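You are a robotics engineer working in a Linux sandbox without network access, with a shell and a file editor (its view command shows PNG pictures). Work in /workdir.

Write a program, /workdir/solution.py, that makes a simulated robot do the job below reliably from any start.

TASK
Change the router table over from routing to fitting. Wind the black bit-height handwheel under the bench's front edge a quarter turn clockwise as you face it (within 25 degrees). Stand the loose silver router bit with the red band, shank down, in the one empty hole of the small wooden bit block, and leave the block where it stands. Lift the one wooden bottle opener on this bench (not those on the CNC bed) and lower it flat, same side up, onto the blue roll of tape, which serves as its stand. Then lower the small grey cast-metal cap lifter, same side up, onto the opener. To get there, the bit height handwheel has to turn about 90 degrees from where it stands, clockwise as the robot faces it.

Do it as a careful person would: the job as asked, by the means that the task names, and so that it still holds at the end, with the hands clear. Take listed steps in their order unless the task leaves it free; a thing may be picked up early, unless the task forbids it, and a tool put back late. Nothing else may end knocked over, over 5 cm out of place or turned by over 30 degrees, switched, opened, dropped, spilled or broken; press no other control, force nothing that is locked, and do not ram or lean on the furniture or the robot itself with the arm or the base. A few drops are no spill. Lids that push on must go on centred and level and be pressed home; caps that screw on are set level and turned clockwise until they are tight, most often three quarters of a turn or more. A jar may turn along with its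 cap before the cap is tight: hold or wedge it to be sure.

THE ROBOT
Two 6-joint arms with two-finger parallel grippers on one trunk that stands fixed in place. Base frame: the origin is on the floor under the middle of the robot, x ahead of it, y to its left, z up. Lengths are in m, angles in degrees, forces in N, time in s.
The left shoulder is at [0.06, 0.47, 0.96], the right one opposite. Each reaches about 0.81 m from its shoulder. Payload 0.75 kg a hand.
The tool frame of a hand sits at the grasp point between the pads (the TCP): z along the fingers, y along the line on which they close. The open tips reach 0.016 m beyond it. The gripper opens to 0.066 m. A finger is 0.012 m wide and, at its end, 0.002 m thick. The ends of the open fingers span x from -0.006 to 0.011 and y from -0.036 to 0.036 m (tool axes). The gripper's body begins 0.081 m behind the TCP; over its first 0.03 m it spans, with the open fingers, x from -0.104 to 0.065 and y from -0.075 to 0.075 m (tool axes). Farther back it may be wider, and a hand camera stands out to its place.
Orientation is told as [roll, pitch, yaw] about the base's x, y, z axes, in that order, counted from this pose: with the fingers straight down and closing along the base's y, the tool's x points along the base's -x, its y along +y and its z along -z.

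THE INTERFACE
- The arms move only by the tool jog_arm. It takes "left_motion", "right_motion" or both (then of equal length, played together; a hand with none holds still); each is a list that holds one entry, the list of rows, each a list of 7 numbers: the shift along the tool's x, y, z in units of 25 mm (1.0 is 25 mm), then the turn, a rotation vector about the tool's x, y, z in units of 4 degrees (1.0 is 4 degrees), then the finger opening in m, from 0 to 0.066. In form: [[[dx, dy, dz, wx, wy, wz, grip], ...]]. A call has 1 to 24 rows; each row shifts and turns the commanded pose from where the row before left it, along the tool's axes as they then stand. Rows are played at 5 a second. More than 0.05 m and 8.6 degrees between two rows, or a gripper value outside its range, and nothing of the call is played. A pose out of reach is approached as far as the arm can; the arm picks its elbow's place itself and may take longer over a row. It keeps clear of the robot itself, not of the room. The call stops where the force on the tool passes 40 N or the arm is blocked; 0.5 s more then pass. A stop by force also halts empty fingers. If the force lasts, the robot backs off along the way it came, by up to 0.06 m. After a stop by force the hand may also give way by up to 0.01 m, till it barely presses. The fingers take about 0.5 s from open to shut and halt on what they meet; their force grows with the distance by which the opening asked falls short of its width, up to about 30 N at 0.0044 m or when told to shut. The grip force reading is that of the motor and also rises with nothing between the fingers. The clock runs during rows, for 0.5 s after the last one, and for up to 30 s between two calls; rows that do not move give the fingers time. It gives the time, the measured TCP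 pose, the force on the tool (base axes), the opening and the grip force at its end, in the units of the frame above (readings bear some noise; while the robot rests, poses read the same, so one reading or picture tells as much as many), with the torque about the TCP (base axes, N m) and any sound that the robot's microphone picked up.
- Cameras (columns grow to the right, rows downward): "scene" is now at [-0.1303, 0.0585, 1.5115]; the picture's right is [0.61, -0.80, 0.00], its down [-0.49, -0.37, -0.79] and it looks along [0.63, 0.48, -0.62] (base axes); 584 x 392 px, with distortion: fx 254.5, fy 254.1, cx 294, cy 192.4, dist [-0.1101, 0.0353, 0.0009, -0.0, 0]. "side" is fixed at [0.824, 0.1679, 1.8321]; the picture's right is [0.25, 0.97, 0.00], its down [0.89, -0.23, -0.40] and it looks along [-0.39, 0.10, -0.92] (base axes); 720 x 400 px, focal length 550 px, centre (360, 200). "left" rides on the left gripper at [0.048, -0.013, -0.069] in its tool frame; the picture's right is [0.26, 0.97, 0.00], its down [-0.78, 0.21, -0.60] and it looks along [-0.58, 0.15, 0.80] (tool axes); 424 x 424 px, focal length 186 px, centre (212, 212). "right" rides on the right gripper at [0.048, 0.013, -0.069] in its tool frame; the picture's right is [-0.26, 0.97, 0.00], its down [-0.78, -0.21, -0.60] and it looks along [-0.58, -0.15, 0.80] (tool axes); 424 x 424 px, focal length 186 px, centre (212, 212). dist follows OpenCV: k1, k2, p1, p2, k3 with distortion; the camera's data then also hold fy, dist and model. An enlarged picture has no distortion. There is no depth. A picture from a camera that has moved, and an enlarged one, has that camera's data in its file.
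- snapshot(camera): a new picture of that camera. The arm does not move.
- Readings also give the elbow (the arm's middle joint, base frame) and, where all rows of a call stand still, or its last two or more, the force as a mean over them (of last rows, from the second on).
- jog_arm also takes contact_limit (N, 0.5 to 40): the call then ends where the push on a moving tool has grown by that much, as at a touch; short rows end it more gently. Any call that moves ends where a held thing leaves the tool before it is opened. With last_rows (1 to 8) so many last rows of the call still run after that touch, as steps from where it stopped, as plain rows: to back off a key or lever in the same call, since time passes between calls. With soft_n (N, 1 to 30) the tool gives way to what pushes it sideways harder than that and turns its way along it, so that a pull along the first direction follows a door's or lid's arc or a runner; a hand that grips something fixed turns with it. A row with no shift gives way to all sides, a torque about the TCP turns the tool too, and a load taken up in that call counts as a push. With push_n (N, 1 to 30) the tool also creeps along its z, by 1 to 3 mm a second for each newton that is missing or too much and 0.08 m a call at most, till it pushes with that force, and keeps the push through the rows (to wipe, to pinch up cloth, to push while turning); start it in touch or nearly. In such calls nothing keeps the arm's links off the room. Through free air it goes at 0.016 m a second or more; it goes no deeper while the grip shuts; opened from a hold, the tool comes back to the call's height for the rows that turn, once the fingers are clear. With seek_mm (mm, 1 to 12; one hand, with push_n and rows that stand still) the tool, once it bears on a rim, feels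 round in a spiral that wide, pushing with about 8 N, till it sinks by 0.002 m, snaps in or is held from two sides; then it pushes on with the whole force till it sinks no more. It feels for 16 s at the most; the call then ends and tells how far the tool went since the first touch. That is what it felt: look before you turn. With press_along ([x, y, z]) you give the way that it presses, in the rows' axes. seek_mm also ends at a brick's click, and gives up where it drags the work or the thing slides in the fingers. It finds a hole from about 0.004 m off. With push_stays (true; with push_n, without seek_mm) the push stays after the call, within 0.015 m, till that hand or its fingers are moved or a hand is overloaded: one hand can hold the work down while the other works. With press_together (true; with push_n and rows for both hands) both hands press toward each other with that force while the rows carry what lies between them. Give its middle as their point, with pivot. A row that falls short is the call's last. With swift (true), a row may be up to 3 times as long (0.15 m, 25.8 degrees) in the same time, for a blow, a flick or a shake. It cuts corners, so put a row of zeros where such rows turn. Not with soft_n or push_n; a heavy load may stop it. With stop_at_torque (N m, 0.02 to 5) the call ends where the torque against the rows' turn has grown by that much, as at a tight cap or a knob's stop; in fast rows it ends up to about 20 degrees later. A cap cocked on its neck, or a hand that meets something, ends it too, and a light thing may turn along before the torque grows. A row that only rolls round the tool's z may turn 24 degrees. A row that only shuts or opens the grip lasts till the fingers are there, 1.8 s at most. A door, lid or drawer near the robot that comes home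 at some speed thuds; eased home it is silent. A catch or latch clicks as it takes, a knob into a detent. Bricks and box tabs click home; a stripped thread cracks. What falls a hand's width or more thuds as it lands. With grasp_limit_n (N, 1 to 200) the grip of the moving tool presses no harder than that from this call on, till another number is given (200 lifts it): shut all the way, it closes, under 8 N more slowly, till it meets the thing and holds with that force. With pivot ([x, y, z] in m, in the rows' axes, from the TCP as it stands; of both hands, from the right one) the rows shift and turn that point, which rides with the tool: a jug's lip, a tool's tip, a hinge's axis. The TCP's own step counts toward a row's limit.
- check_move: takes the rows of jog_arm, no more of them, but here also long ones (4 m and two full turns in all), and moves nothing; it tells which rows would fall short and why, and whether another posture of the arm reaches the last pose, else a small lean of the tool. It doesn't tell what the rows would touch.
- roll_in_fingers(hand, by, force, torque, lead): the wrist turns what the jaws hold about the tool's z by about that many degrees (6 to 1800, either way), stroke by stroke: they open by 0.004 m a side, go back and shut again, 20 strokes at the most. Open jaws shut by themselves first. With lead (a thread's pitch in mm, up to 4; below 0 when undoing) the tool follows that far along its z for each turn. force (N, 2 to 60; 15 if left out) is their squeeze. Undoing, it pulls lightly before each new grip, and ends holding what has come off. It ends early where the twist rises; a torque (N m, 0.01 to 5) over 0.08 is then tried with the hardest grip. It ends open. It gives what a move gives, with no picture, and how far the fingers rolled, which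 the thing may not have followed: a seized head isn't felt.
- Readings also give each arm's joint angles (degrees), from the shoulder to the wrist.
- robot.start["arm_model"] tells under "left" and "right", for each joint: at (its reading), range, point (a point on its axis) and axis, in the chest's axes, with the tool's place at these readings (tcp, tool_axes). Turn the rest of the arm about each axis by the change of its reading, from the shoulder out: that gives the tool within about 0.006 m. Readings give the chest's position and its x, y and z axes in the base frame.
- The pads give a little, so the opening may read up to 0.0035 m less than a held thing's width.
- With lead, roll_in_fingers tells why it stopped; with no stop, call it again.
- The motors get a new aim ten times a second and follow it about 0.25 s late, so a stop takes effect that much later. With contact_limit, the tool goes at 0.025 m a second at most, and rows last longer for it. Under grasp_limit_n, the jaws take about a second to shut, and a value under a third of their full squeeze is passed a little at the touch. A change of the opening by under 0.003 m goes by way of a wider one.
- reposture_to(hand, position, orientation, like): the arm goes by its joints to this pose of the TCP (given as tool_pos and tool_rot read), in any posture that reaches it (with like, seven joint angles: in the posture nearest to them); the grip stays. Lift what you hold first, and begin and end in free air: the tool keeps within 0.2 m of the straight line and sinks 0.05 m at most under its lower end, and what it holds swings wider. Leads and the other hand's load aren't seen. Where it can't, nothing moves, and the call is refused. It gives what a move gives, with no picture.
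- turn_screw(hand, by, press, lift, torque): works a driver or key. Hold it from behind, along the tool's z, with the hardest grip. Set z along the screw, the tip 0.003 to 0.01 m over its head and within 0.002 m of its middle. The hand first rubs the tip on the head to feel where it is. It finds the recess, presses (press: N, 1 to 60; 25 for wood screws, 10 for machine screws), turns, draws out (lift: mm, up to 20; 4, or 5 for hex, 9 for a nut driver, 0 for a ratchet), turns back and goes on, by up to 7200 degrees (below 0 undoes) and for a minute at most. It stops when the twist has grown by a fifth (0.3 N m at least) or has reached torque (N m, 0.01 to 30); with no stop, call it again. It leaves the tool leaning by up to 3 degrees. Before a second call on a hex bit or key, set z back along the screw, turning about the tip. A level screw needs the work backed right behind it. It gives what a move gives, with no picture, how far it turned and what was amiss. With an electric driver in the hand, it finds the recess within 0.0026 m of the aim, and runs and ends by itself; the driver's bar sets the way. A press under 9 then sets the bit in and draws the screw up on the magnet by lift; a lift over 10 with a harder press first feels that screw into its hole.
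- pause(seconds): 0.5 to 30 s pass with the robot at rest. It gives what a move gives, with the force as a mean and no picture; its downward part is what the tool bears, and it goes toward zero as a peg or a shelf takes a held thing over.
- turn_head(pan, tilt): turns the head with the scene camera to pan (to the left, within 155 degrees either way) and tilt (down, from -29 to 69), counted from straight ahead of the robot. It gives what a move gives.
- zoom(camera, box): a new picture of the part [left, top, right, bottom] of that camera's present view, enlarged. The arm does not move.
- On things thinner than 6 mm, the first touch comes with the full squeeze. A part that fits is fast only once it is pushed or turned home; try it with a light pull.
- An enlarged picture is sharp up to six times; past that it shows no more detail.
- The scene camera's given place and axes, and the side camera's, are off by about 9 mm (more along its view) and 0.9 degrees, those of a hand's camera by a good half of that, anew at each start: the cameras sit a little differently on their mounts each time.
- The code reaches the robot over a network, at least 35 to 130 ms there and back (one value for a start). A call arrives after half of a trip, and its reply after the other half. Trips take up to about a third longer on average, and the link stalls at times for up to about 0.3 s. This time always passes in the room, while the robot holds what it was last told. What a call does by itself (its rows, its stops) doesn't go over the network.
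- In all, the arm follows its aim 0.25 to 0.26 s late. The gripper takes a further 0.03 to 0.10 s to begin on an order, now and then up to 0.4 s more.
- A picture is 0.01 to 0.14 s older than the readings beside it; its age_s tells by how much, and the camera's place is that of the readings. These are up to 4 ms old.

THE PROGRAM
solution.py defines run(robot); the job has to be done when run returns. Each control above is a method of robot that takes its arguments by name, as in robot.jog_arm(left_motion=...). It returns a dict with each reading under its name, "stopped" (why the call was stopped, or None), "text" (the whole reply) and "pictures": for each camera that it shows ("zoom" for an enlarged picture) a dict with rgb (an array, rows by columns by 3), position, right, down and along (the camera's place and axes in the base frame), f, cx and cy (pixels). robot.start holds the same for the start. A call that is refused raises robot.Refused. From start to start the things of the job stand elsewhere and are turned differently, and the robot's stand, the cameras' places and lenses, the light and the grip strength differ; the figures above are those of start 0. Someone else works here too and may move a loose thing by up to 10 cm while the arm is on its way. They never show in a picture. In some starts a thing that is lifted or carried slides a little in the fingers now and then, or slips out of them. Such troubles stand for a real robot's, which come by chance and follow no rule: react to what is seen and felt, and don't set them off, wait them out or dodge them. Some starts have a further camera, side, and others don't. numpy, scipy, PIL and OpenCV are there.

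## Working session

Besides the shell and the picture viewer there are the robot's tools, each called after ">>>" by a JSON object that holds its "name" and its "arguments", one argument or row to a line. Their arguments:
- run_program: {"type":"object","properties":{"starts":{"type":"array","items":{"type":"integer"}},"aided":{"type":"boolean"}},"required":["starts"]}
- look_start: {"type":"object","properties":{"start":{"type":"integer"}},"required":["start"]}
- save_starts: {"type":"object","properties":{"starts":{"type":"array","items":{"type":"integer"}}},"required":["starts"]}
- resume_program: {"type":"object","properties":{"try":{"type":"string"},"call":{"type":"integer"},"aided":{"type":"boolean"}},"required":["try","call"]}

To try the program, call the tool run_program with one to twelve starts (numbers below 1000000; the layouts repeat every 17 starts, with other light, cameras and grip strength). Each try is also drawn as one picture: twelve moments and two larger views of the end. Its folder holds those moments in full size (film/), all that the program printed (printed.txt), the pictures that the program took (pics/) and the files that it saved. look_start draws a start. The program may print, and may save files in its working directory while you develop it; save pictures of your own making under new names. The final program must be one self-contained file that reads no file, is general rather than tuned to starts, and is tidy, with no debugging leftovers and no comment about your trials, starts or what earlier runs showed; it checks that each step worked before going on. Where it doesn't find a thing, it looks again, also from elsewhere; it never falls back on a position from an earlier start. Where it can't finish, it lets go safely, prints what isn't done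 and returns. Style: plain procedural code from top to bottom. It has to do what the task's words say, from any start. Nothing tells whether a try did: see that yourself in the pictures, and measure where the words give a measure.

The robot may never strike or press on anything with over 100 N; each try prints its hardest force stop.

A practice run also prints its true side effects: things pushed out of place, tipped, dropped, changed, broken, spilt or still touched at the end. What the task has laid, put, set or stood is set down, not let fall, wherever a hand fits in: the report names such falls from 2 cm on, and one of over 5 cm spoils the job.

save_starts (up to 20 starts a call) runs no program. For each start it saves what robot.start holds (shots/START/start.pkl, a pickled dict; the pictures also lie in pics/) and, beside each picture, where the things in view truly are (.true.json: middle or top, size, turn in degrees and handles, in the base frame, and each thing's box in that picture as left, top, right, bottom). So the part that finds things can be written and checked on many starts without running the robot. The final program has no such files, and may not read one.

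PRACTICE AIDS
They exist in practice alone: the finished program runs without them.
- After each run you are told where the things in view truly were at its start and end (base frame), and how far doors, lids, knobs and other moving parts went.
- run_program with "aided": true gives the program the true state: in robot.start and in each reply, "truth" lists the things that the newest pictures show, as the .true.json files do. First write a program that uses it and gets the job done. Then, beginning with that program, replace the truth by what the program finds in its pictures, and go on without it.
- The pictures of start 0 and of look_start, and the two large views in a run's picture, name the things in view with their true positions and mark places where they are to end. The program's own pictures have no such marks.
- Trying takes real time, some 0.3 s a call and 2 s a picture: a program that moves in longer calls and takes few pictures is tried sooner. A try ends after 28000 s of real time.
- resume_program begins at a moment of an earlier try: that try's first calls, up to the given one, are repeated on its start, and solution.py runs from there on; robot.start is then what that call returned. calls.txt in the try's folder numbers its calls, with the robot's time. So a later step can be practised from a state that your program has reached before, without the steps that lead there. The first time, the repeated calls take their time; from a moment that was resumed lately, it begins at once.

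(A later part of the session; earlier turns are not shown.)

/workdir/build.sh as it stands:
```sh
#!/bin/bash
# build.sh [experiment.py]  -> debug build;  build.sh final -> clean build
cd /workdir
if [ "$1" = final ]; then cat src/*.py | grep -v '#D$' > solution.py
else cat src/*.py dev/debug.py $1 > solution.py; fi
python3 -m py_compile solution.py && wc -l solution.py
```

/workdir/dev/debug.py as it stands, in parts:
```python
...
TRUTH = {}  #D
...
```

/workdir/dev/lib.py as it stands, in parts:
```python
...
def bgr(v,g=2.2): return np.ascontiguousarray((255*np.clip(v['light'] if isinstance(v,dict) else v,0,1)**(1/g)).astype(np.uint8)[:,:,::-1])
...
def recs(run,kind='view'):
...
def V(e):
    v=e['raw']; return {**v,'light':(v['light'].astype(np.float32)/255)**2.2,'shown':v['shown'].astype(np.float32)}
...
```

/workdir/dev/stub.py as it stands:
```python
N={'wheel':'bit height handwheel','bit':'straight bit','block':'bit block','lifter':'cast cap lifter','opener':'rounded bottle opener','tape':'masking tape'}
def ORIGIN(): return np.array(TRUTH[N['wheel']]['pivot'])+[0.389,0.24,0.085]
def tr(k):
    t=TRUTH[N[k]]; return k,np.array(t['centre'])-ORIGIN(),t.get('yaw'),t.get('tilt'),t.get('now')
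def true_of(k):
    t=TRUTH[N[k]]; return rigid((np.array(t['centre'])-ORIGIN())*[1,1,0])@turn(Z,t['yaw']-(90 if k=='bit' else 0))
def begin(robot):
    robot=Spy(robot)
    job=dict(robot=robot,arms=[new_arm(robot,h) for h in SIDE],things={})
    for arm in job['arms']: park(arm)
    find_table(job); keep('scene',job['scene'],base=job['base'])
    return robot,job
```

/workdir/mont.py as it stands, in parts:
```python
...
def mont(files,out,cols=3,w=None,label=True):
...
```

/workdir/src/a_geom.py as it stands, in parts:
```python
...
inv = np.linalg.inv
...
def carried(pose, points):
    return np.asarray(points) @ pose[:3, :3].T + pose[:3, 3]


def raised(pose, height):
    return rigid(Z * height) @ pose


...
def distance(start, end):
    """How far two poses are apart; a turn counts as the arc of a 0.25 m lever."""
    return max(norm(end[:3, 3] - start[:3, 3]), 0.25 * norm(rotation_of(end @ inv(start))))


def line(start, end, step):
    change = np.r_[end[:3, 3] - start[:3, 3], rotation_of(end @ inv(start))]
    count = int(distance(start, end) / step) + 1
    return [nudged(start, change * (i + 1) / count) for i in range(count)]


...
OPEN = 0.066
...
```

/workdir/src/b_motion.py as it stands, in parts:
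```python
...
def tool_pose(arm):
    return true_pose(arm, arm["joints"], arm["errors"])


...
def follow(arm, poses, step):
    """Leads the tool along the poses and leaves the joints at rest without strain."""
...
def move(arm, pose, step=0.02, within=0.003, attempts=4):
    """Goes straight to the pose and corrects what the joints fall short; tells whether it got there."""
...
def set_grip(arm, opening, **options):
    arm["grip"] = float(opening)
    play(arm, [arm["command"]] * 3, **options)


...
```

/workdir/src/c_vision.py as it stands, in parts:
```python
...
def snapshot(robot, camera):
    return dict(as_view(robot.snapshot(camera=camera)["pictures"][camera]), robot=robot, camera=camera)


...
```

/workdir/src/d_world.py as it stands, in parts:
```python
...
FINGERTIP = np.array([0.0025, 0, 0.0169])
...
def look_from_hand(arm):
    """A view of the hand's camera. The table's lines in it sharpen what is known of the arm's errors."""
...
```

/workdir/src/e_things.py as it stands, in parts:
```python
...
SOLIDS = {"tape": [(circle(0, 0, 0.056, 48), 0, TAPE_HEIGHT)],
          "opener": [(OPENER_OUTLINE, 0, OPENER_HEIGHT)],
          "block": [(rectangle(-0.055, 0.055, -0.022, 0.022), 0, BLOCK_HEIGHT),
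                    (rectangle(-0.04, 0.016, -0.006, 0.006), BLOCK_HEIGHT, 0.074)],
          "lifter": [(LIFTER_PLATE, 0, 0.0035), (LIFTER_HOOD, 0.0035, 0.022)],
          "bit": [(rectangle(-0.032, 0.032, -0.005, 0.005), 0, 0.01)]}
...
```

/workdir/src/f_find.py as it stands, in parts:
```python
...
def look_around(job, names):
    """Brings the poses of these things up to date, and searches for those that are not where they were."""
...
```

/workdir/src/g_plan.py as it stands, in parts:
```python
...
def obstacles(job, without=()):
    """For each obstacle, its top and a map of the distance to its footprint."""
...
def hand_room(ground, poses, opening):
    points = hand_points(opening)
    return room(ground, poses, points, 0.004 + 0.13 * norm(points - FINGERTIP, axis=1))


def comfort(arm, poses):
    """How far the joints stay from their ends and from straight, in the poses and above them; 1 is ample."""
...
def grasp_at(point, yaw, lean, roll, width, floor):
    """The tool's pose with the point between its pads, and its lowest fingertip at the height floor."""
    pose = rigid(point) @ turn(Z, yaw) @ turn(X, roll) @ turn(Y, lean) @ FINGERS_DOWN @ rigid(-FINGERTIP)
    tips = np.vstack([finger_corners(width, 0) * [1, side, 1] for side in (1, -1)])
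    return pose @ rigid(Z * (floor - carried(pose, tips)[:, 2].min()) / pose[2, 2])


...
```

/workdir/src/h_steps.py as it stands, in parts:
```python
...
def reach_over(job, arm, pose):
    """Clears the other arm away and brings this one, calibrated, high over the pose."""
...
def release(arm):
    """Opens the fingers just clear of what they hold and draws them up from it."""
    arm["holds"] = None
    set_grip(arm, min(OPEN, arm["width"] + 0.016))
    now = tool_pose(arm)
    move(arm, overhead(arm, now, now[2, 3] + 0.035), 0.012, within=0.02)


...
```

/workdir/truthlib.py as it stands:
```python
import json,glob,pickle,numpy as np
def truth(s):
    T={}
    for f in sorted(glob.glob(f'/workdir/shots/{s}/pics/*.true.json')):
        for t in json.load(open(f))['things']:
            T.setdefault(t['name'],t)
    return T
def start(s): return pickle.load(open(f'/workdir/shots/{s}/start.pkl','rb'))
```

```bash
cd /workdir && cat dev/tools.py dev/layouts.py dev/pp.py dev/e13.py; cat runs/017_start3/printed.txt | tail -30
```

```text
import sys,json,glob,os
sys.path.insert(0,'/workdir'); sys.path.insert(0,'/workdir/dev')
import numpy as np, cv2
from truthlib import truth,start
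from mont import mont
np.set_printoptions(precision=4,suppress=True,linewidth=160)
def load(f):
    f=f.replace('.png','').replace('.json','')
    p=json.load(open(f+'.json'))
    for k in ('position','right','down','along','dist'):
        if k in p: p[k]=np.array(p[k],float)
    p['rgb']=np.ascontiguousarray(cv2.imread(f+'.png')[:,:,::-1]); p['file']=f
    return p
def origin(s): return np.array(truth(s%17)['bit height handwheel']['pivot'])+[0.389,0.24,0.085]
from lib import *
def fake_job(s):
    O=origin(s); t=truth(s)
    class Rb: pass
    rb=Rb(); rb.start=start(s)
    job=dict(robot=rb,arms=[new_arm(rb,h) for h in SIDE],base=rigid(-O),things={})
    for a in job['arms']: a['base']=job['base']; a['joints']=PARKED.copy(); a['command']=PARKED.copy()
    for k in SOLIDS:
        a=t.get(NAMES[k])
        job['things'][k]=rigid((np.array(a['centre'])-O)*[1,1,0])@turn(Z,a['yaw']-(90 if k=='bit' else 0)) if a else rigid((-0.255,-0.02,0))@turn(Z,-90)
    return job
from layouts import *
import lib
lib.log=lambda *a: print('   ',*[round(x,2) if isinstance(x,float) else str(x).replace('np.float64','').replace('array','') for x in a])
for s in range(17):
    job=fake_job(s); print(s); t=time.time()
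    for a in job['arms']: a['calibrated']=True
    for k in ('bit','opener','lifter'):
      for n in range(3):
        p,fin=plan_transfer(job,k,*((STANDING_GRASPS,standing_poses(job),0) if k=='bit' else (GRASPS[k],*(opener_goals if k=='opener' else lifter_goals)(job))))
        if not p: print('   FAIL',k); break
        job['things'][k]=p[2]
        if fin: break
      if k=='bit': del job['things']['bit']
    print('    %.1fs'%(time.time()-t))
def run(robot):
    robot,job=begin(robot)
    for y in (-0.05,0.4): keep('wide',zoom(robot,'scene',job['scene'],(-0.25,y,0),0.42))
    job['things']={k:true_of(k) for k in SOLIDS}
    keep('s_wheel',zoom(robot,'scene',job['scene'],WHEEL_HUB,0.1))
    arm,path=plan_winding(job,0,90)
    arm['grip']=OPEN
    reach_over(job,arm,path[0])
    v=look_from_hand(arm); keep('hw_wheel',v); keep('h_wheel',hide_fingers(arm,zoom(robot,arm['hand'],v,WHEEL_HUB,0.14)))
    arm['grip']=0.004
    move(arm,path[0]); move(arm,path[1],0.012)
    robot.snapshot(camera=arm['hand']); print(tr('wheel')[-1])
    follow(arm,joints_for(arm,path[2:]),0.006)
    robot.snapshot(camera=arm['hand']); print(tr('wheel')[-1],(tool_pose(arm)-path[-1])[:3,3]*1e3)
    move(arm,tool_pose(arm)@rigid(-0.04*Z),0.012,within=0.02); arm['grip']=OPEN
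    travel(arm,path[0])
    v=look_from_hand(arm); keep('hw_wheel',v); keep('h_wheel',hide_fingers(arm,zoom(robot,arm['hand'],v,WHEEL_HUB,0.14)))
    park(arm)
    keep('s_wheel',zoom(robot,'scene',job['scene'],WHEEL_HUB,0.1)); print(tr('wheel')[-1],DBG['time'])
True
pick failed lifter
```

```bash
cd /workdir && cat mont.py && cat > dev/t.py <<'E'
from lib import *
R=recs('017*')
ims=[]
for e in R:
    if e['tag'] in('h over 0.030','h over 0.011','s over 0.011','h over 0.000'):
        im=bgr(V(e)); cv2.putText(im,e['run'][4:]+' '+e['tag'],(5,15),0,0.5,(0,0,255),1); ims.append(im)
mont(ims,'v/a.png',4,440)
E
cd dev && python3 t.py; ls -la /workdir/v/a.png /workdir/dev/v 2>&1
```

```text
import sys,cv2,numpy as np,os
def mont(files,out,cols=3,w=None,label=True):
    ims=[cv2.imread(f) if isinstance(f,str) else f for f in files]
    W=w or max(i.shape[1] for i in ims)
    ims=[cv2.resize(i,(W,int(i.shape[0]*W/i.shape[1])),interpolation=cv2.INTER_AREA if W<i.shape[1] else cv2.INTER_CUBIC) for i in ims]
    H=max(i.shape[0] for i in ims)
    rows=(len(ims)+cols-1)//cols
    M=np.zeros((rows*H,cols*W,3),np.uint8)
    for k,i in enumerate(ims):
        i=i.copy()
        if label and isinstance(files[k],str):
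            t=files[k].replace('runs/','').replace('pics/','').replace('.png','')
            cv2.putText(i,t,(3,14),0,0.45,(0,0,0),3);cv2.putText(i,t,(3,14),0,0.45,(0,255,255),1)
        M[k//cols*H:k//cols*H+i.shape[0],k%cols*W:k%cols*W+W]=i
    cv2.imwrite(out,M)
if __name__=='__main__':
    mont(sys.argv[4:],sys.argv[1],int(sys.argv[2]),int(sys.argv[3]) or None)
ls: cannot access '/workdir/dev/v': No such file or directory
-rw-r--r-- 1 agent agent 2428053 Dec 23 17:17 /workdir/v/a.png
```

```bash
cd /workdir && PYTHONPATH=dev python3 dev/t.py; ls -la v/a.png
```

```text
-rw-r--r-- 1 agent agent 2428053 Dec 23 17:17 v/a.pngTraceback (most recent call last):
  File "/workdir/dev/t.py", line 1, in <module>
    from lib import *
  File "/workdir/dev/lib.py", line 3, in <module>
    from tools import load,origin,truth,start,mont
  File "/workdir/dev/tools.py", line 3, in <module>
    import numpy as np, cv2
ModuleNotFoundError: No module named 'cv2'
```

View /workdir/v/a.png

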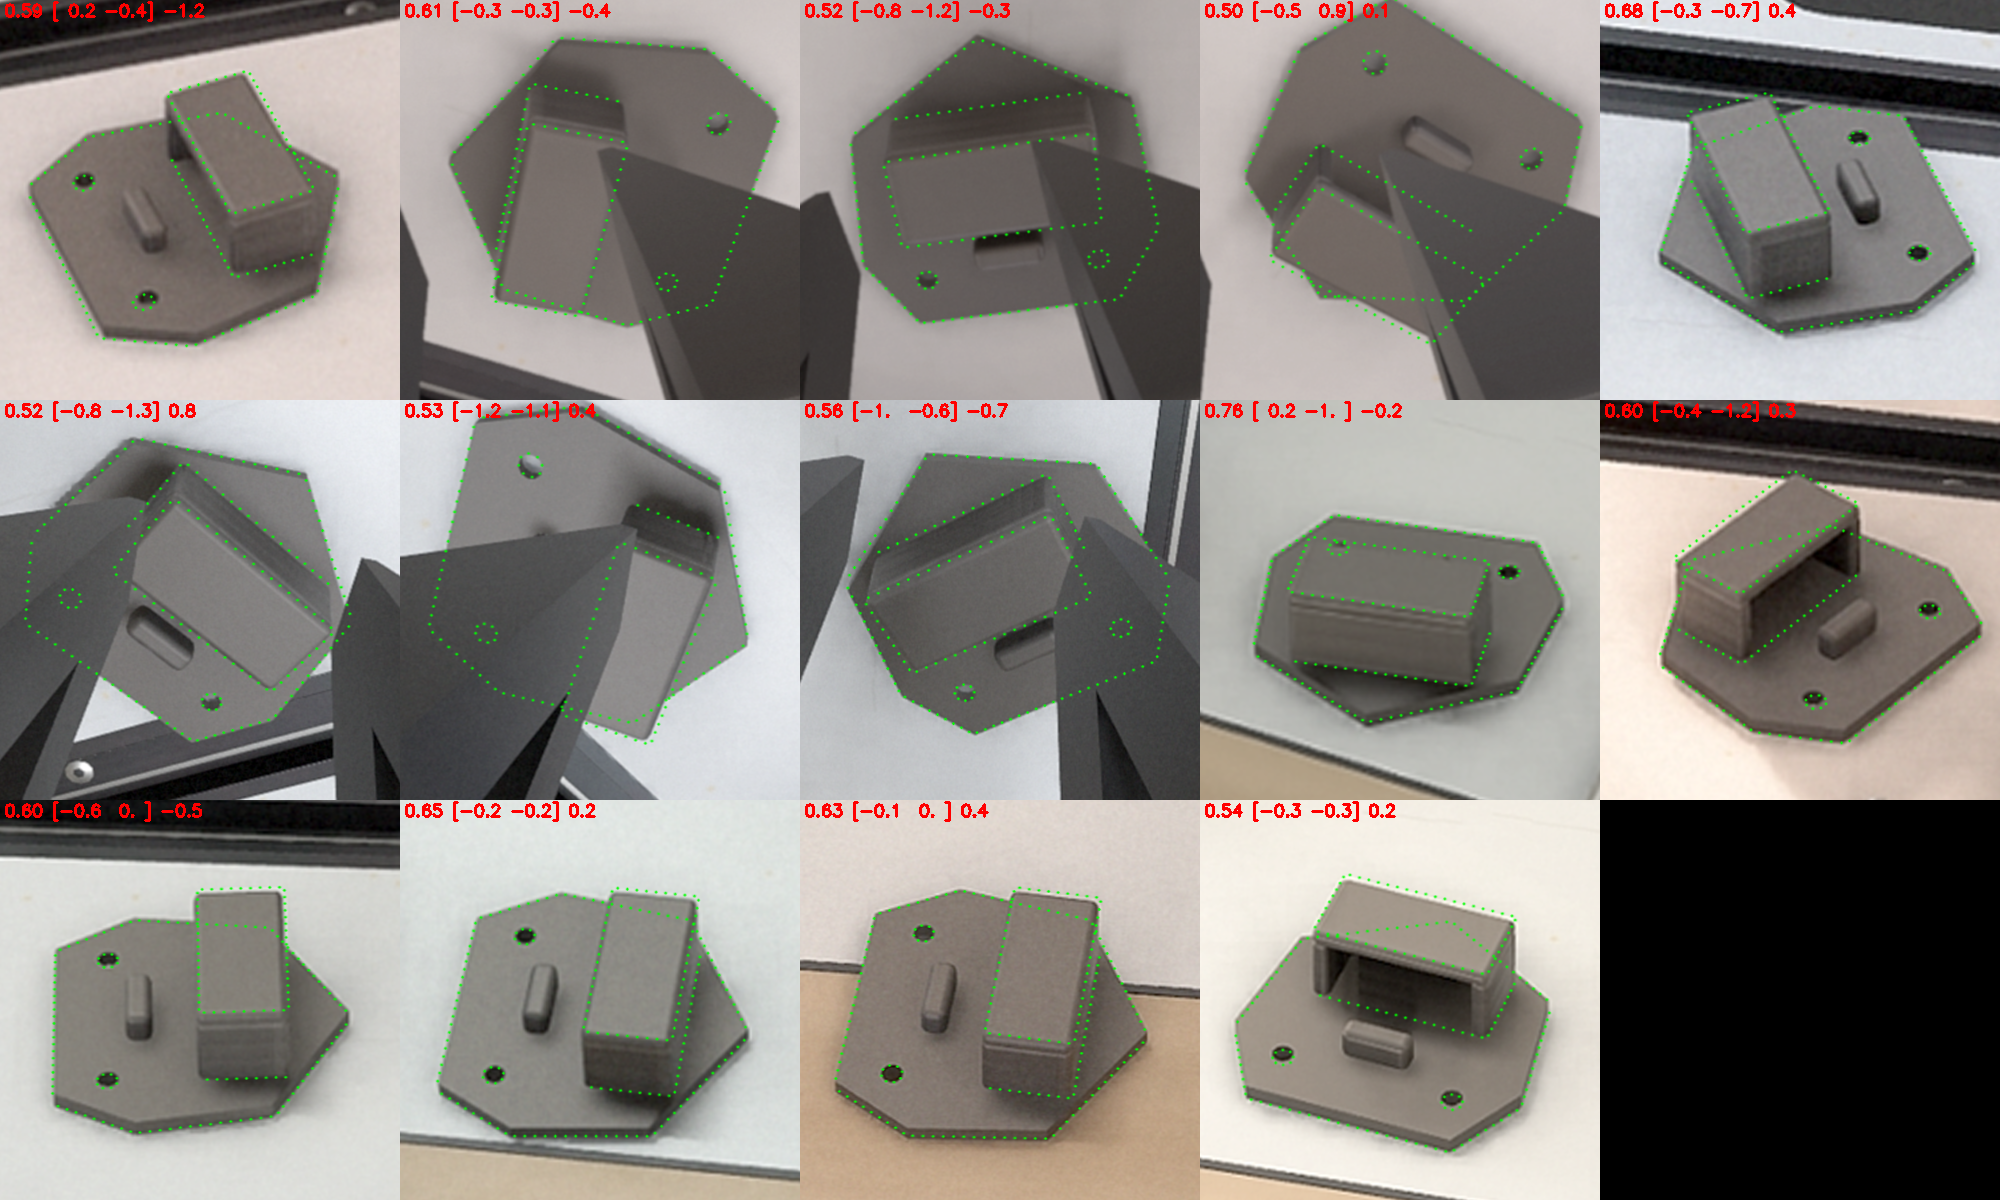

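```bash
cd /workdir && python3 dev/t.py; ls -la v/a.png
```

```text
-rw-r--r-- 1 agent agent 3118285 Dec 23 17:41 v/a.png
```

View /workdir/v/a.png

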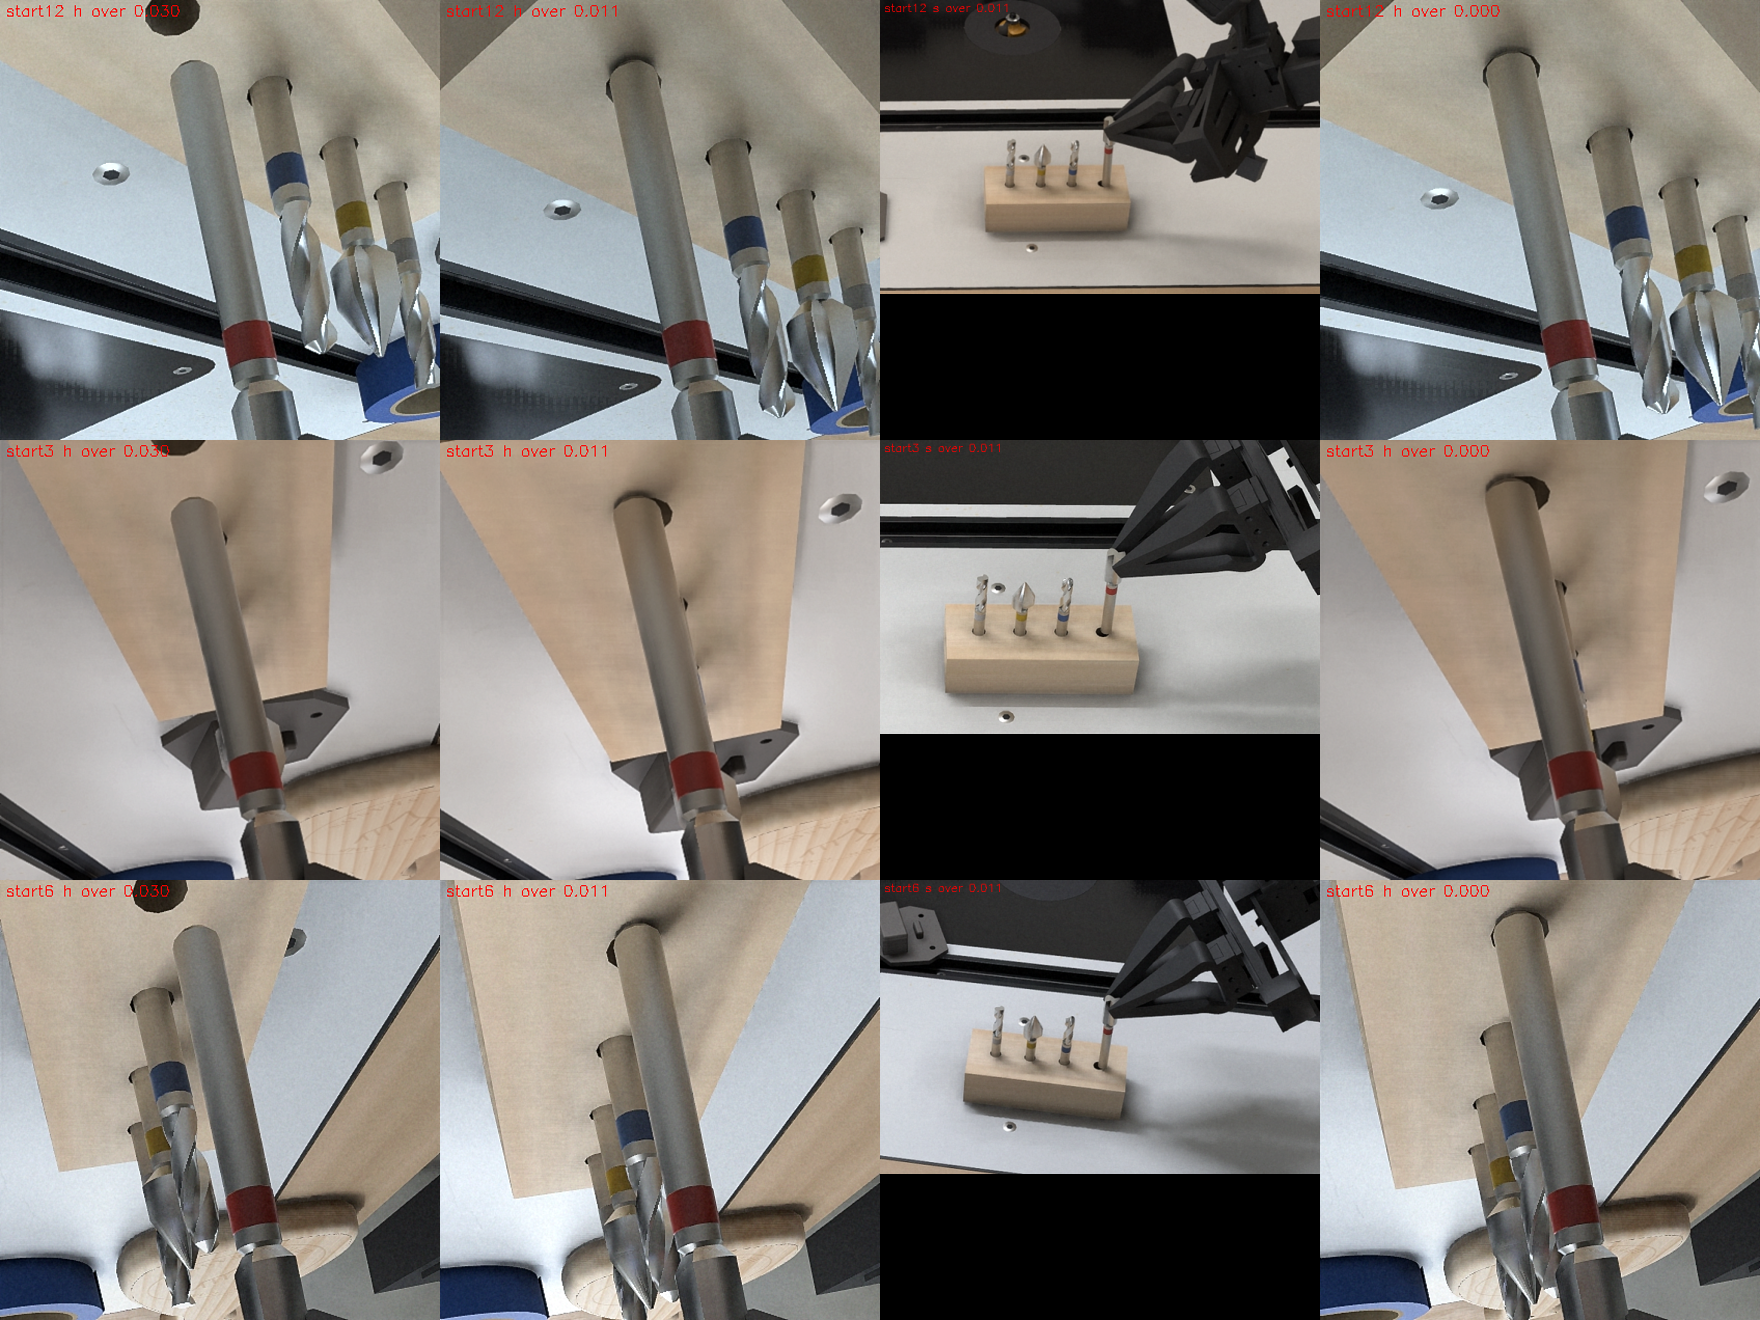

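```bash
cd /workdir && cat > dev/sh.py <<'E'
from lib import *
import fnmatch
# sh.py runs cols width tagpattern...
R=recs(sys.argv[1]); ims=[]
for e in R:
    if any(fnmatch.fnmatch(e['tag'],p) for p in sys.argv[4:]):
        im=bgr(V(e)); cv2.putText(im,e['run'][9:]+' %d '%e['call']+e['tag'],(5,15),0,0.5,(0,0,255),1); ims.append(im)
print(len(ims)); mont(ims[:48],'v/a.png',int(sys.argv[2]),int(sys.argv[3]))
E
python3 dev/sh.py '017*' 4 440 'hw over 0.019' '[hs] carried opener' 'h lifted opener'
```

```text
12
```

View /workdir/v/a.png

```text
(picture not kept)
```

```bash
cd /workdir && cat > dev/e15.py <<'E'
def run(robot):
    robot,job=begin(robot)
    look_around(job,list(SOLIDS))
    arm=job['arms'][0]; first=True
    for lean in (0,35,-35,20):
      for x in (-0.045,-0.052,-0.064,-0.076,-0.092):
        robot.snapshot(camera='scene')
        T=job['things']['opener']=true_of('opener')
        ground=obstacles(job,['opener'])
        opts=[T@grasp_at((x,0,0.009),yaw,lean*(1 if yaw==0 else -1),0,0.054,0.001) for yaw in (0,180)]
        sc=[min(comfort(arm,p),hand_room(ground,[p],0.066)) for p in opts]
        pose=opts[int(np.argmax(sc))]
        if max(sc)<0.1: print(lean,x,'skip',np.round(sc,2)); continue
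        if first or distance(tool_pose(arm),pose)>0.1: reach_over(job,arm,pose); first=False
        move(arm,raised(pose,0.035)); look_from_hand(arm)
        move(arm,pose,0.008,within=0.0015,attempts=3)
        set_grip(arm,0); w=arm['width']; here=tool_pose(arm)
        arm.update(holds='opener',load=inv(here)@T)
        move(arm,raised(here,0.05),0.006,within=0.02)
        robot.snapshot(camera='left'); t1=tr('opener')[3]
        r=robot.pause(seconds=3); robot.snapshot(camera='left'); t2=tr('opener')[3]
        print(lean,x,'yaw',180*int(np.argmax(sc)),'toolz.x %.2f'%(inv(T)@pose)[0,2],'tipz %.1f'%(carried(here,FINGERTIP)[2]*1e3),'w',w,arm['width'],'tilt',t1,t2,'F',arm['reading']['left_grasp_force'],r['left_moment'])
        move(arm,raised(here,0.001),0.006,attempts=1)
        release(arm)
E
./build.sh "dev/stub.py dev/e15.py"
```

```text
1262 solution.py
```

>>> {"name": "run_program", "arguments": {
  "starts": [3,12],
  "aided": true
}}

```text
start 3: the program ran to its end; ended at 539 s after 313 calls; force stops 14, the hardest at 48 N; side effects: none; picture: runs/018_start3/film.png
truly, at the start (base frame, m): bit height handwheel middle [0.325, -0.31, 0.749], turned to -0.0 degrees (shut 0.0, open 360.0); straight bit middle [0.422, -0.007, 0.834], turned 90.0 degrees; fourth bit hole top [0.47, -0.126, 0.838], turned 0.0 degrees; rounded bottle opener middle [0.4, 0.26, 0.839], turned -90.0 degrees; masking tape middle [0.56, 0.295, 0.842], turned 101.0 degrees; cast cap lifter middle [0.472, 0.062, 0.841], turned -110.0 degrees; v-groove bit middle [0.47, -0.078, 0.869], turned 0.0 degrees; ball-nose bit middle [0.47, -0.102, 0.871], turned 0.0 degrees; end mill middle [0.47, -0.054, 0.871], turned 0.0 degrees; bit block middle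 [0.47, -0.09, 0.845], turned -90.0 degrees; round-over bit middle [0.725, -0.07, 0.826], turned to 0.0 degrees (shut 0.0, open 360.0)
truly, at the end (base frame, m): bit height handwheel middle [0.325, -0.31, 0.749], turned to -0.0 degrees (shut 0.0, open 360.0); straight bit middle [0.422, -0.007, 0.834], turned 90.0 degrees; fourth bit hole top [0.47, -0.126, 0.838], turned 0.0 degrees; rounded bottle opener middle [0.413, 0.242, 0.839], turned -96.0 degrees; masking tape middle [0.56, 0.295, 0.842], turned 101.0 degrees; cast cap lifter middle [0.472, 0.062, 0.841], turned -110.0 degrees; end mill middle [0.47, -0.054, 0.871], turned 0.0 degrees; v-groove bit middle [0.47, -0.078, 0.869], turned 0.0 degrees; bit block middle [0.47, -0.09, 0.845], turned -90.0 degrees; ball-nose bit middle [0.47, -0.102, 0.871], turned 0.0 degrees
truly, parts that move: bit height handwheel turns from 0 (shut) to 360 (open) degrees: -0 at the start, -0 to -0 on the way, -0 at the end; round-over bit turns from 0 (shut) to 360 (open) degrees: 0 at the start, 0 to 0 on the way, 0 at the end; outfeed featherboard knob turns from 0 (shut) to 180 (open) degrees: 0 at the start, 0 to 0 on the way, 0 at the end; outfeed featherboard slides from 0 (shut) to 22 (open) mm: 0 at the start, 0 to 0 on the way, 0 at the end; guide bearing turns from 0 (shut) to 360 (open) degrees: 0 at the start, 0 to 0 on the way, 0 at the end
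0 -0.045 yaw 0 toolz.x 0.00 tipz 19.0 w 0.0 0.0 tilt 0 0 F 25.8 [-0.01, -0.15, -0.03]
0 -0.052 yaw 0 toolz.x 0.00 tipz 8.7 w 0.0619 0.0549 tilt 13 13 F 30.8 [0.05, 0.03, 0.0]
0 -0.064 yaw 0 toolz.x 0.00 tipz 1.1 w 0.0536 0.0536 tilt 14 14 F 32.5 [0.05, -0.25, -0.02]
0 -0.076 yaw 0 toolz.x 0.00 tipz 2.4 w 0.0522 0.0518 tilt 13 13 F 31.9 [0.14, -0.02, -0.04]
0 -0.092 yaw 0 toolz.x 0.00 tipz 1.1 w 0.05 0.05 tilt 12 12 F 32.9 [0.17, 0.18, -0.02]
35 -0.045 yaw 180 toolz.x -0.57 tipz 23.1 w 0.0 0.0 tilt 0 0 F 25.9 [0.08, 0.18, 0.11]
35 -0.052 yaw 180 toolz.x -0.57 tipz 21.8 w 0.0115 0.0 tilt 0 0 F 26.0 [-0.01, -0.09, -0.05]
35 -0.064 yaw 180 toolz.x -0.57 tipz 21.5 w 0.0 0.0 tilt 0 0 F 24.7 [-0.07, -0.07, 0.01]
35 -0.076 yaw 180 toolz.x -0.57 tipz 21.8 w 0.0 0.0 tilt 0 0 F 22.7 [-0.01, 0.02, 0.04]
35 -0.092 yaw 180 toolz.x -0.57 tipz 21.3 w 0.0 0.0 tilt 0 0 F 26.0 [0.13, 0.03, 0.0]
-35 -0.045 yaw 0 toolz.x 0.57 tipz 19.7 w 0.0518 0.0518 tilt 13 13 F 32.5 [-0.05, 0.03, 0.0]
-35 -0.052 yaw 0 toolz.x 0.57 tipz 16.5 w 0.0486 0.0483 tilt 12 12 F 33.0 [0.11, 0.13, -0.05]
-35 -0.064 yaw 0 toolz.x 0.57 tipz 3.6 w 0.0539 0.0539 tilt 14 14 F 33.0 [0.1, -0.13, 0.03]
-35 -0.076 yaw 0 toolz.x 0.57 tipz 2.6 w 0.0522 0.0522 tilt 13 13 F 33.3 [0.02, 0.19, -0.22]
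-35 -0.092 yaw 0 toolz.x 0.57 tipz 4.1 w 0.05 0.05 tilt 1 1 F 33.2 [0.19, 0.1, -0.02]
20 -0.045 yaw 180 toolz.x -0.34 tipz 20.7 w 0.0 0.0 tilt 0 0 F 25.7 [-0.25, -0.19, -0.04]
20 -0.052 yaw 180 toolz.x -0.34 tipz 20.1 w 0.0059 0.0 tilt 0 0 F 25.6 [-0.25, -0.23, -0.03]
20 -0.064 yaw 180 toolz.x -0.34 tipz 19.9 w 0.0077 0.0 tilt 0 0 F 26.2 [-0.09, -0.2, -0.08]
20 -0.076 yaw 180 toolz.x -0.34 tipz 20.2 w 0.0077 0.0 tilt 0 0 F 25.8 [-0.16, -0.24, -0.04]
20 -0.092 yaw 180 toolz.x -0.34 tipz 20.5 w 0.0 0.0 tilt 0 0 F 23.8 [0.11, -0.04, -0.03]

start 12: the program ran to its end; ended at 537 s after 295 calls; force stops 1, the hardest at 40 N; side effects: none; picture: runs/018_start12/film.png
truly, at the start (base frame, m): bit height handwheel middle [0.425, -0.31, 0.749], turned to -0.0 degrees (shut 0.0, open 360.0); straight bit middle [0.522, -0.007, 0.834], turned 90.0 degrees; fourth bit hole top [0.57, -0.126, 0.838], turned 0.0 degrees; rounded bottle opener middle [0.5, 0.26, 0.839], turned -90.0 degrees; masking tape middle [0.641, 0.195, 0.842], turned -90.0 degrees; cast cap lifter middle [0.613, 0.052, 0.841], turned -3.0 degrees; v-groove bit middle [0.57, -0.078, 0.869], turned 0.0 degrees; ball-nose bit middle [0.57, -0.102, 0.871], turned 0.0 degrees; end mill middle [0.57, -0.054, 0.871], turned 0.0 degrees; bit block middle [0.57, -0.09, 0.845], turned -90.0 degrees
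truly, at the end (base frame, m): bit height handwheel middle [0.425, -0.31, 0.749], turned to -0.0 degrees (shut 0.0, open 360.0); straight bit middle [0.522, -0.007, 0.834], turned 90.0 degrees; fourth bit hole top [0.57, -0.126, 0.838], turned 0.0 degrees; rounded bottle opener middle [0.581, 0.22, 0.839], turned -123.0 degrees; masking tape middle [0.682, 0.185, 0.842], turned -77.0 degrees; cast cap lifter middle [0.613, 0.052, 0.841], turned -3.0 degrees; outfeed featherboard knob middle [0.916, 0.08, 0.918], turned to 0.0 degrees (shut 0.0, open 180.0); outfeed featherboard middle [0.938, 0.082, 0.907], slid to 0.0 (shut 0.0, open 0.022); bit block middle [0.57, -0.09, 0.845], turned -90.0 degrees; round-over bit middle [0.825, -0.07, 0.826], turned to 0.0 degrees (shut 0.0, open 360.0)
truly, parts that move: bit height handwheel turns from 0 (shut) to 360 (open) degrees: -0 at the start, -0 to -0 on the way, -0 at the end; outfeed featherboard knob turns from 0 (shut) to 180 (open) degrees: 0 at the start, 0 to 0 on the way, 0 at the end; outfeed featherboard slides from 0 (shut) to 22 (open) mm: 0 at the start, 0 to 0 on the way, 0 at the end; round-over bit turns from 0 (shut) to 360 (open) degrees: 0 at the start, 0 to 0 on the way, 0 at the end; guide bearing turns from 0 (shut) to 360 (open) degrees: 0 at the start, 0 to 0 on the way, 0 at the end
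0 -0.045 yaw 0 toolz.x 0.00 tipz 18.9 w 0.0614 0.0 tilt 0 0 F 20.6 [0.01, 0.26, 0.02]
0 -0.052 yaw 0 toolz.x 0.00 tipz 18.2 w 0.0 0.0 tilt 0 0 F 21.3 [0.05, 0.34, 0.0]
0 -0.064 yaw 0 toolz.x 0.00 tipz 18.4 w 0.0 0.0 tilt 0 0 F 20.6 [0.08, 0.27, -0.01]
0 -0.076 yaw 0 toolz.x 0.00 tipz 18.0 w 0.0 0.0 tilt 0 0 F 21.8 [0.06, 0.32, 0.06]
0 -0.092 yaw 0 toolz.x 0.00 tipz 18.0 w 0.0 0.0 tilt 0 0 F 22.0 [0.03, 0.18, 0.02]
35 -0.045 yaw 180 toolz.x -0.57 tipz 21.8 w 0.0 0.0 tilt 0 0 F 21.0 [-0.07, 0.08, 0.0]
35 -0.052 yaw 180 toolz.x -0.57 tipz 21.7 w 0.0 0.0 tilt 0 0 F 19.4 [-0.21, -0.15, -0.19]
35 -0.064 yaw 180 toolz.x -0.57 tipz 21.6 w 0.0 0.0 tilt 0 0 F 20.2 [0.01, 0.19, 0.12]
35 -0.076 yaw 180 toolz.x -0.57 tipz 21.5 w 0.0 0.0 tilt 0 0 F 21.1 [0.02, 0.17, 0.04]
35 -0.092 yaw 180 toolz.x -0.57 tipz 21.8 w 0.0 0.0 tilt 0 0 F 21.7 [-0.09, -0.07, -0.15]
-35 -0.045 yaw 0 toolz.x 0.57 tipz 11.7 w 0.0546 0.0546 tilt 11 12 F 28.1 [-0.07, -0.33, 0.11]
-35 -0.052 yaw 0 toolz.x 0.57 tipz 3.4 w 0.055 0.055 tilt 14 14 F 28.3 [0.19, 0.28, -0.12]
-35 -0.064 yaw 0 toolz.x 0.57 tipz 4.2 w 0.054 0.054 tilt 13 13 F 27.9 [0.17, 0.25, -0.09]
-35 -0.076 yaw 0 toolz.x 0.57 tipz 3.7 w 0.0522 0.0522 tilt 15 15 F 27.6 [0.21, -0.29, 0.08]
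-35 -0.092 yaw 0 toolz.x 0.57 tipz 7.5 w 0.0498 0.0498 tilt 1 1 F 28.3 [0.31, -0.45, 0.15]
20 -0.045 yaw 180 toolz.x -0.34 tipz 20.2 w 0.0 0.0 tilt 0 0 F 22.3 [-0.05, 0.13, 0.05]
20 -0.052 skip [-0.12 -0.12]
20 -0.064 skip [-0.11 -0.11]
20 -0.076 skip [-0.09 -0.09]
20 -0.092 yaw 180 toolz.x -0.34 tipz 20.2 w 0.0 0.0 tilt 0 0 F 21.8 [-0.07, -0.07, -0.06]
```

```bash
cd /workdir && grep STOP runs/018_start*/log.txt | cut -c1-150; cat > dev/e15.py <<'E'
def run(robot):
    robot,job=begin(robot)
    look_around(job,list(SOLIDS))
    arm=job['arms'][0]; first=True
    home=true_of('opener')
    k=int(round(ORIGIN()[0]*1000+TRUTH[N['lifter']]['yaw']))
    leans={615:(-35,0),822:(-25,20)}.get(k,(-15,35))
    for lean in leans:
      for x in (-0.084,-0.089,-0.094,-0.099,-0.104):
        robot.snapshot(camera='scene')
        T=job['things']['opener']=true_of('opener')
        ground=obstacles(job,['opener'])
        opts=[T@grasp_at((x,0,0.009),yaw,lean*(1 if yaw==0 else -1),0,0.054,0.001) for yaw in (0,180)]
        sc=[min(comfort(arm,p),hand_room(ground,[p],0.066)) for p in opts]
        pose=opts[int(np.argmax(sc))]
        if max(sc)<0.1: print(lean,x,'skip',np.round(sc,2)); continue
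        if first or distance(tool_pose(arm),pose)>0.1: reach_over(job,arm,pose); first=False
        arm['grip']=OPEN
        move(arm,raised(pose,0.035)); look_from_hand(arm)
        move(arm,pose,0.008,within=0.0015,attempts=3)
        set_grip(arm,0); w=arm['width']; here=tool_pose(arm)
        arm.update(holds='opener',load=inv(here)@T)
        move(arm,raised(here,0.05),0.006,within=0.02)
        robot.snapshot(camera='left'); t1=tr('opener')[3]
        follow(arm,line(tool_pose(arm),raised(here,0.09),0.005)+line(raised(here,0.09),raised(here,0.05),0.005),0.025)
        robot.snapshot(camera='left'); t2=tr('opener')[3]
        print(lean,x,'yaw',180*int(np.argmax(sc)),'tip',(carried(inv(T)@here,FINGERTIP)*1e3).round(1),'w',w,arm['width'],'tilt',t1,t2,'F',arm['reading']['left_grasp_force'],'slid',((inv(tool_pose(arm)@arm['load'])@true_of('opener'))[:2,3]*1e3).round(1))
        move(arm,raised(home@inv(arm['load']),0.001),0.006,attempts=1)
        release(arm)
E
./build.sh "dev/stub.py dev/e15.py"
```

```text
runs/018_start12/log.txt:  35   54.1 STOP [ 23.026   29.6112  85.4913  -5.3851  63.8186 -71.236 ] 0.0172 stopped in row 1 (left hand): the force on th
runs/018_start3/log.txt:  31   38.4 STOP [ 46.6749  46.3266  35.8433  -0.0702  97.9021 -44.0347] 0.241 stopped in row 4 (left hand): the force on the 
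runs/018_start3/log.txt:  37   50.3 STOP [ 25.8513  14.8614 109.5695  -0.037   56.3747 -62.4256] 0.0105 stopped in row 8 (left hand): the force on the
runs/018_start3/log.txt: 108  179.2 STOP [ 34.2973  21.7971 106.2287 -29.9308  76.4528 138.5705] 0.0133 stopped in row 8 (left hand): the force on the
runs/018_start3/log.txt: 125  208.9 STOP [ 32.9974  21.1288 107.416  -31.677   74.8344 138.8537] 0.0188 stopped in row 1 (left hand): the force on the
runs/018_start3/log.txt: 136  227.2 STOP [ 31.1282  20.9007 108.1326 -32.0549  74.7642 137.0474] 0.0181 stopped in row 8 (left hand): the force on the
runs/018_start3/log.txt: 149  249.3 STOP [ 29.6845  20.1005 109.5498 -33.6707  72.9867 136.581 ] 0.0197 stopped in row 7 (left hand): the force on the
runs/018_start3/log.txt: 164  274.9 STOP [ 27.457   19.0391 111.4339 -34.8551  71.4286 135.3623] 0.0184 stopped in row 6 (left hand): the force on the
runs/018_start3/log.txt: 180  306.4 STOP [  -2.9388   14.26    119.9149   44.2761   59.0257 -120.3173] 0.0151 stopped in row 5 (left hand): the force 
runs/018_start3/log.txt: 192  326.2 STOP [   1.3862   14.8447  119.5433   45.8002   55.7211 -118.0952] 0.012 stopped in row 8 (left hand): the force o
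runs/018_start3/log.txt: 248  425.5 STOP [ 36.1053  22.7973  98.9337 -18.1535  70.8359 131.6701] 0.0179 stopped in row 5 (left hand): the force on the
runs/018_start3/log.txt: 263  451.1 STOP [ 35.0523  21.7468 100.6793 -18.6788  69.4126 132.1952] 0.0181 stopped in row 1 (left hand): the force on the
runs/018_start3/log.txt: 277  475.1 STOP [ 33.3707  21.6549 101.0107 -19.3468  69.2103 130.1748] 0.0179 stopped in row 1 (left hand): the force on the
runs/018_start3/log.txt: 292  501.5 STOP [ 32.0987  21.194  101.7546 -19.9131  68.4639 128.1586] 0.0192 stopped in row 1 (left hand): the force on the
runs/018_start3/log.txt: 305  523.7 STOP [ 29.934   20.6292 102.7935 -20.9036  67.3483 125.4514] 0.0197 stopped in row 6 (left hand): the force on the
1267 solution.py
```

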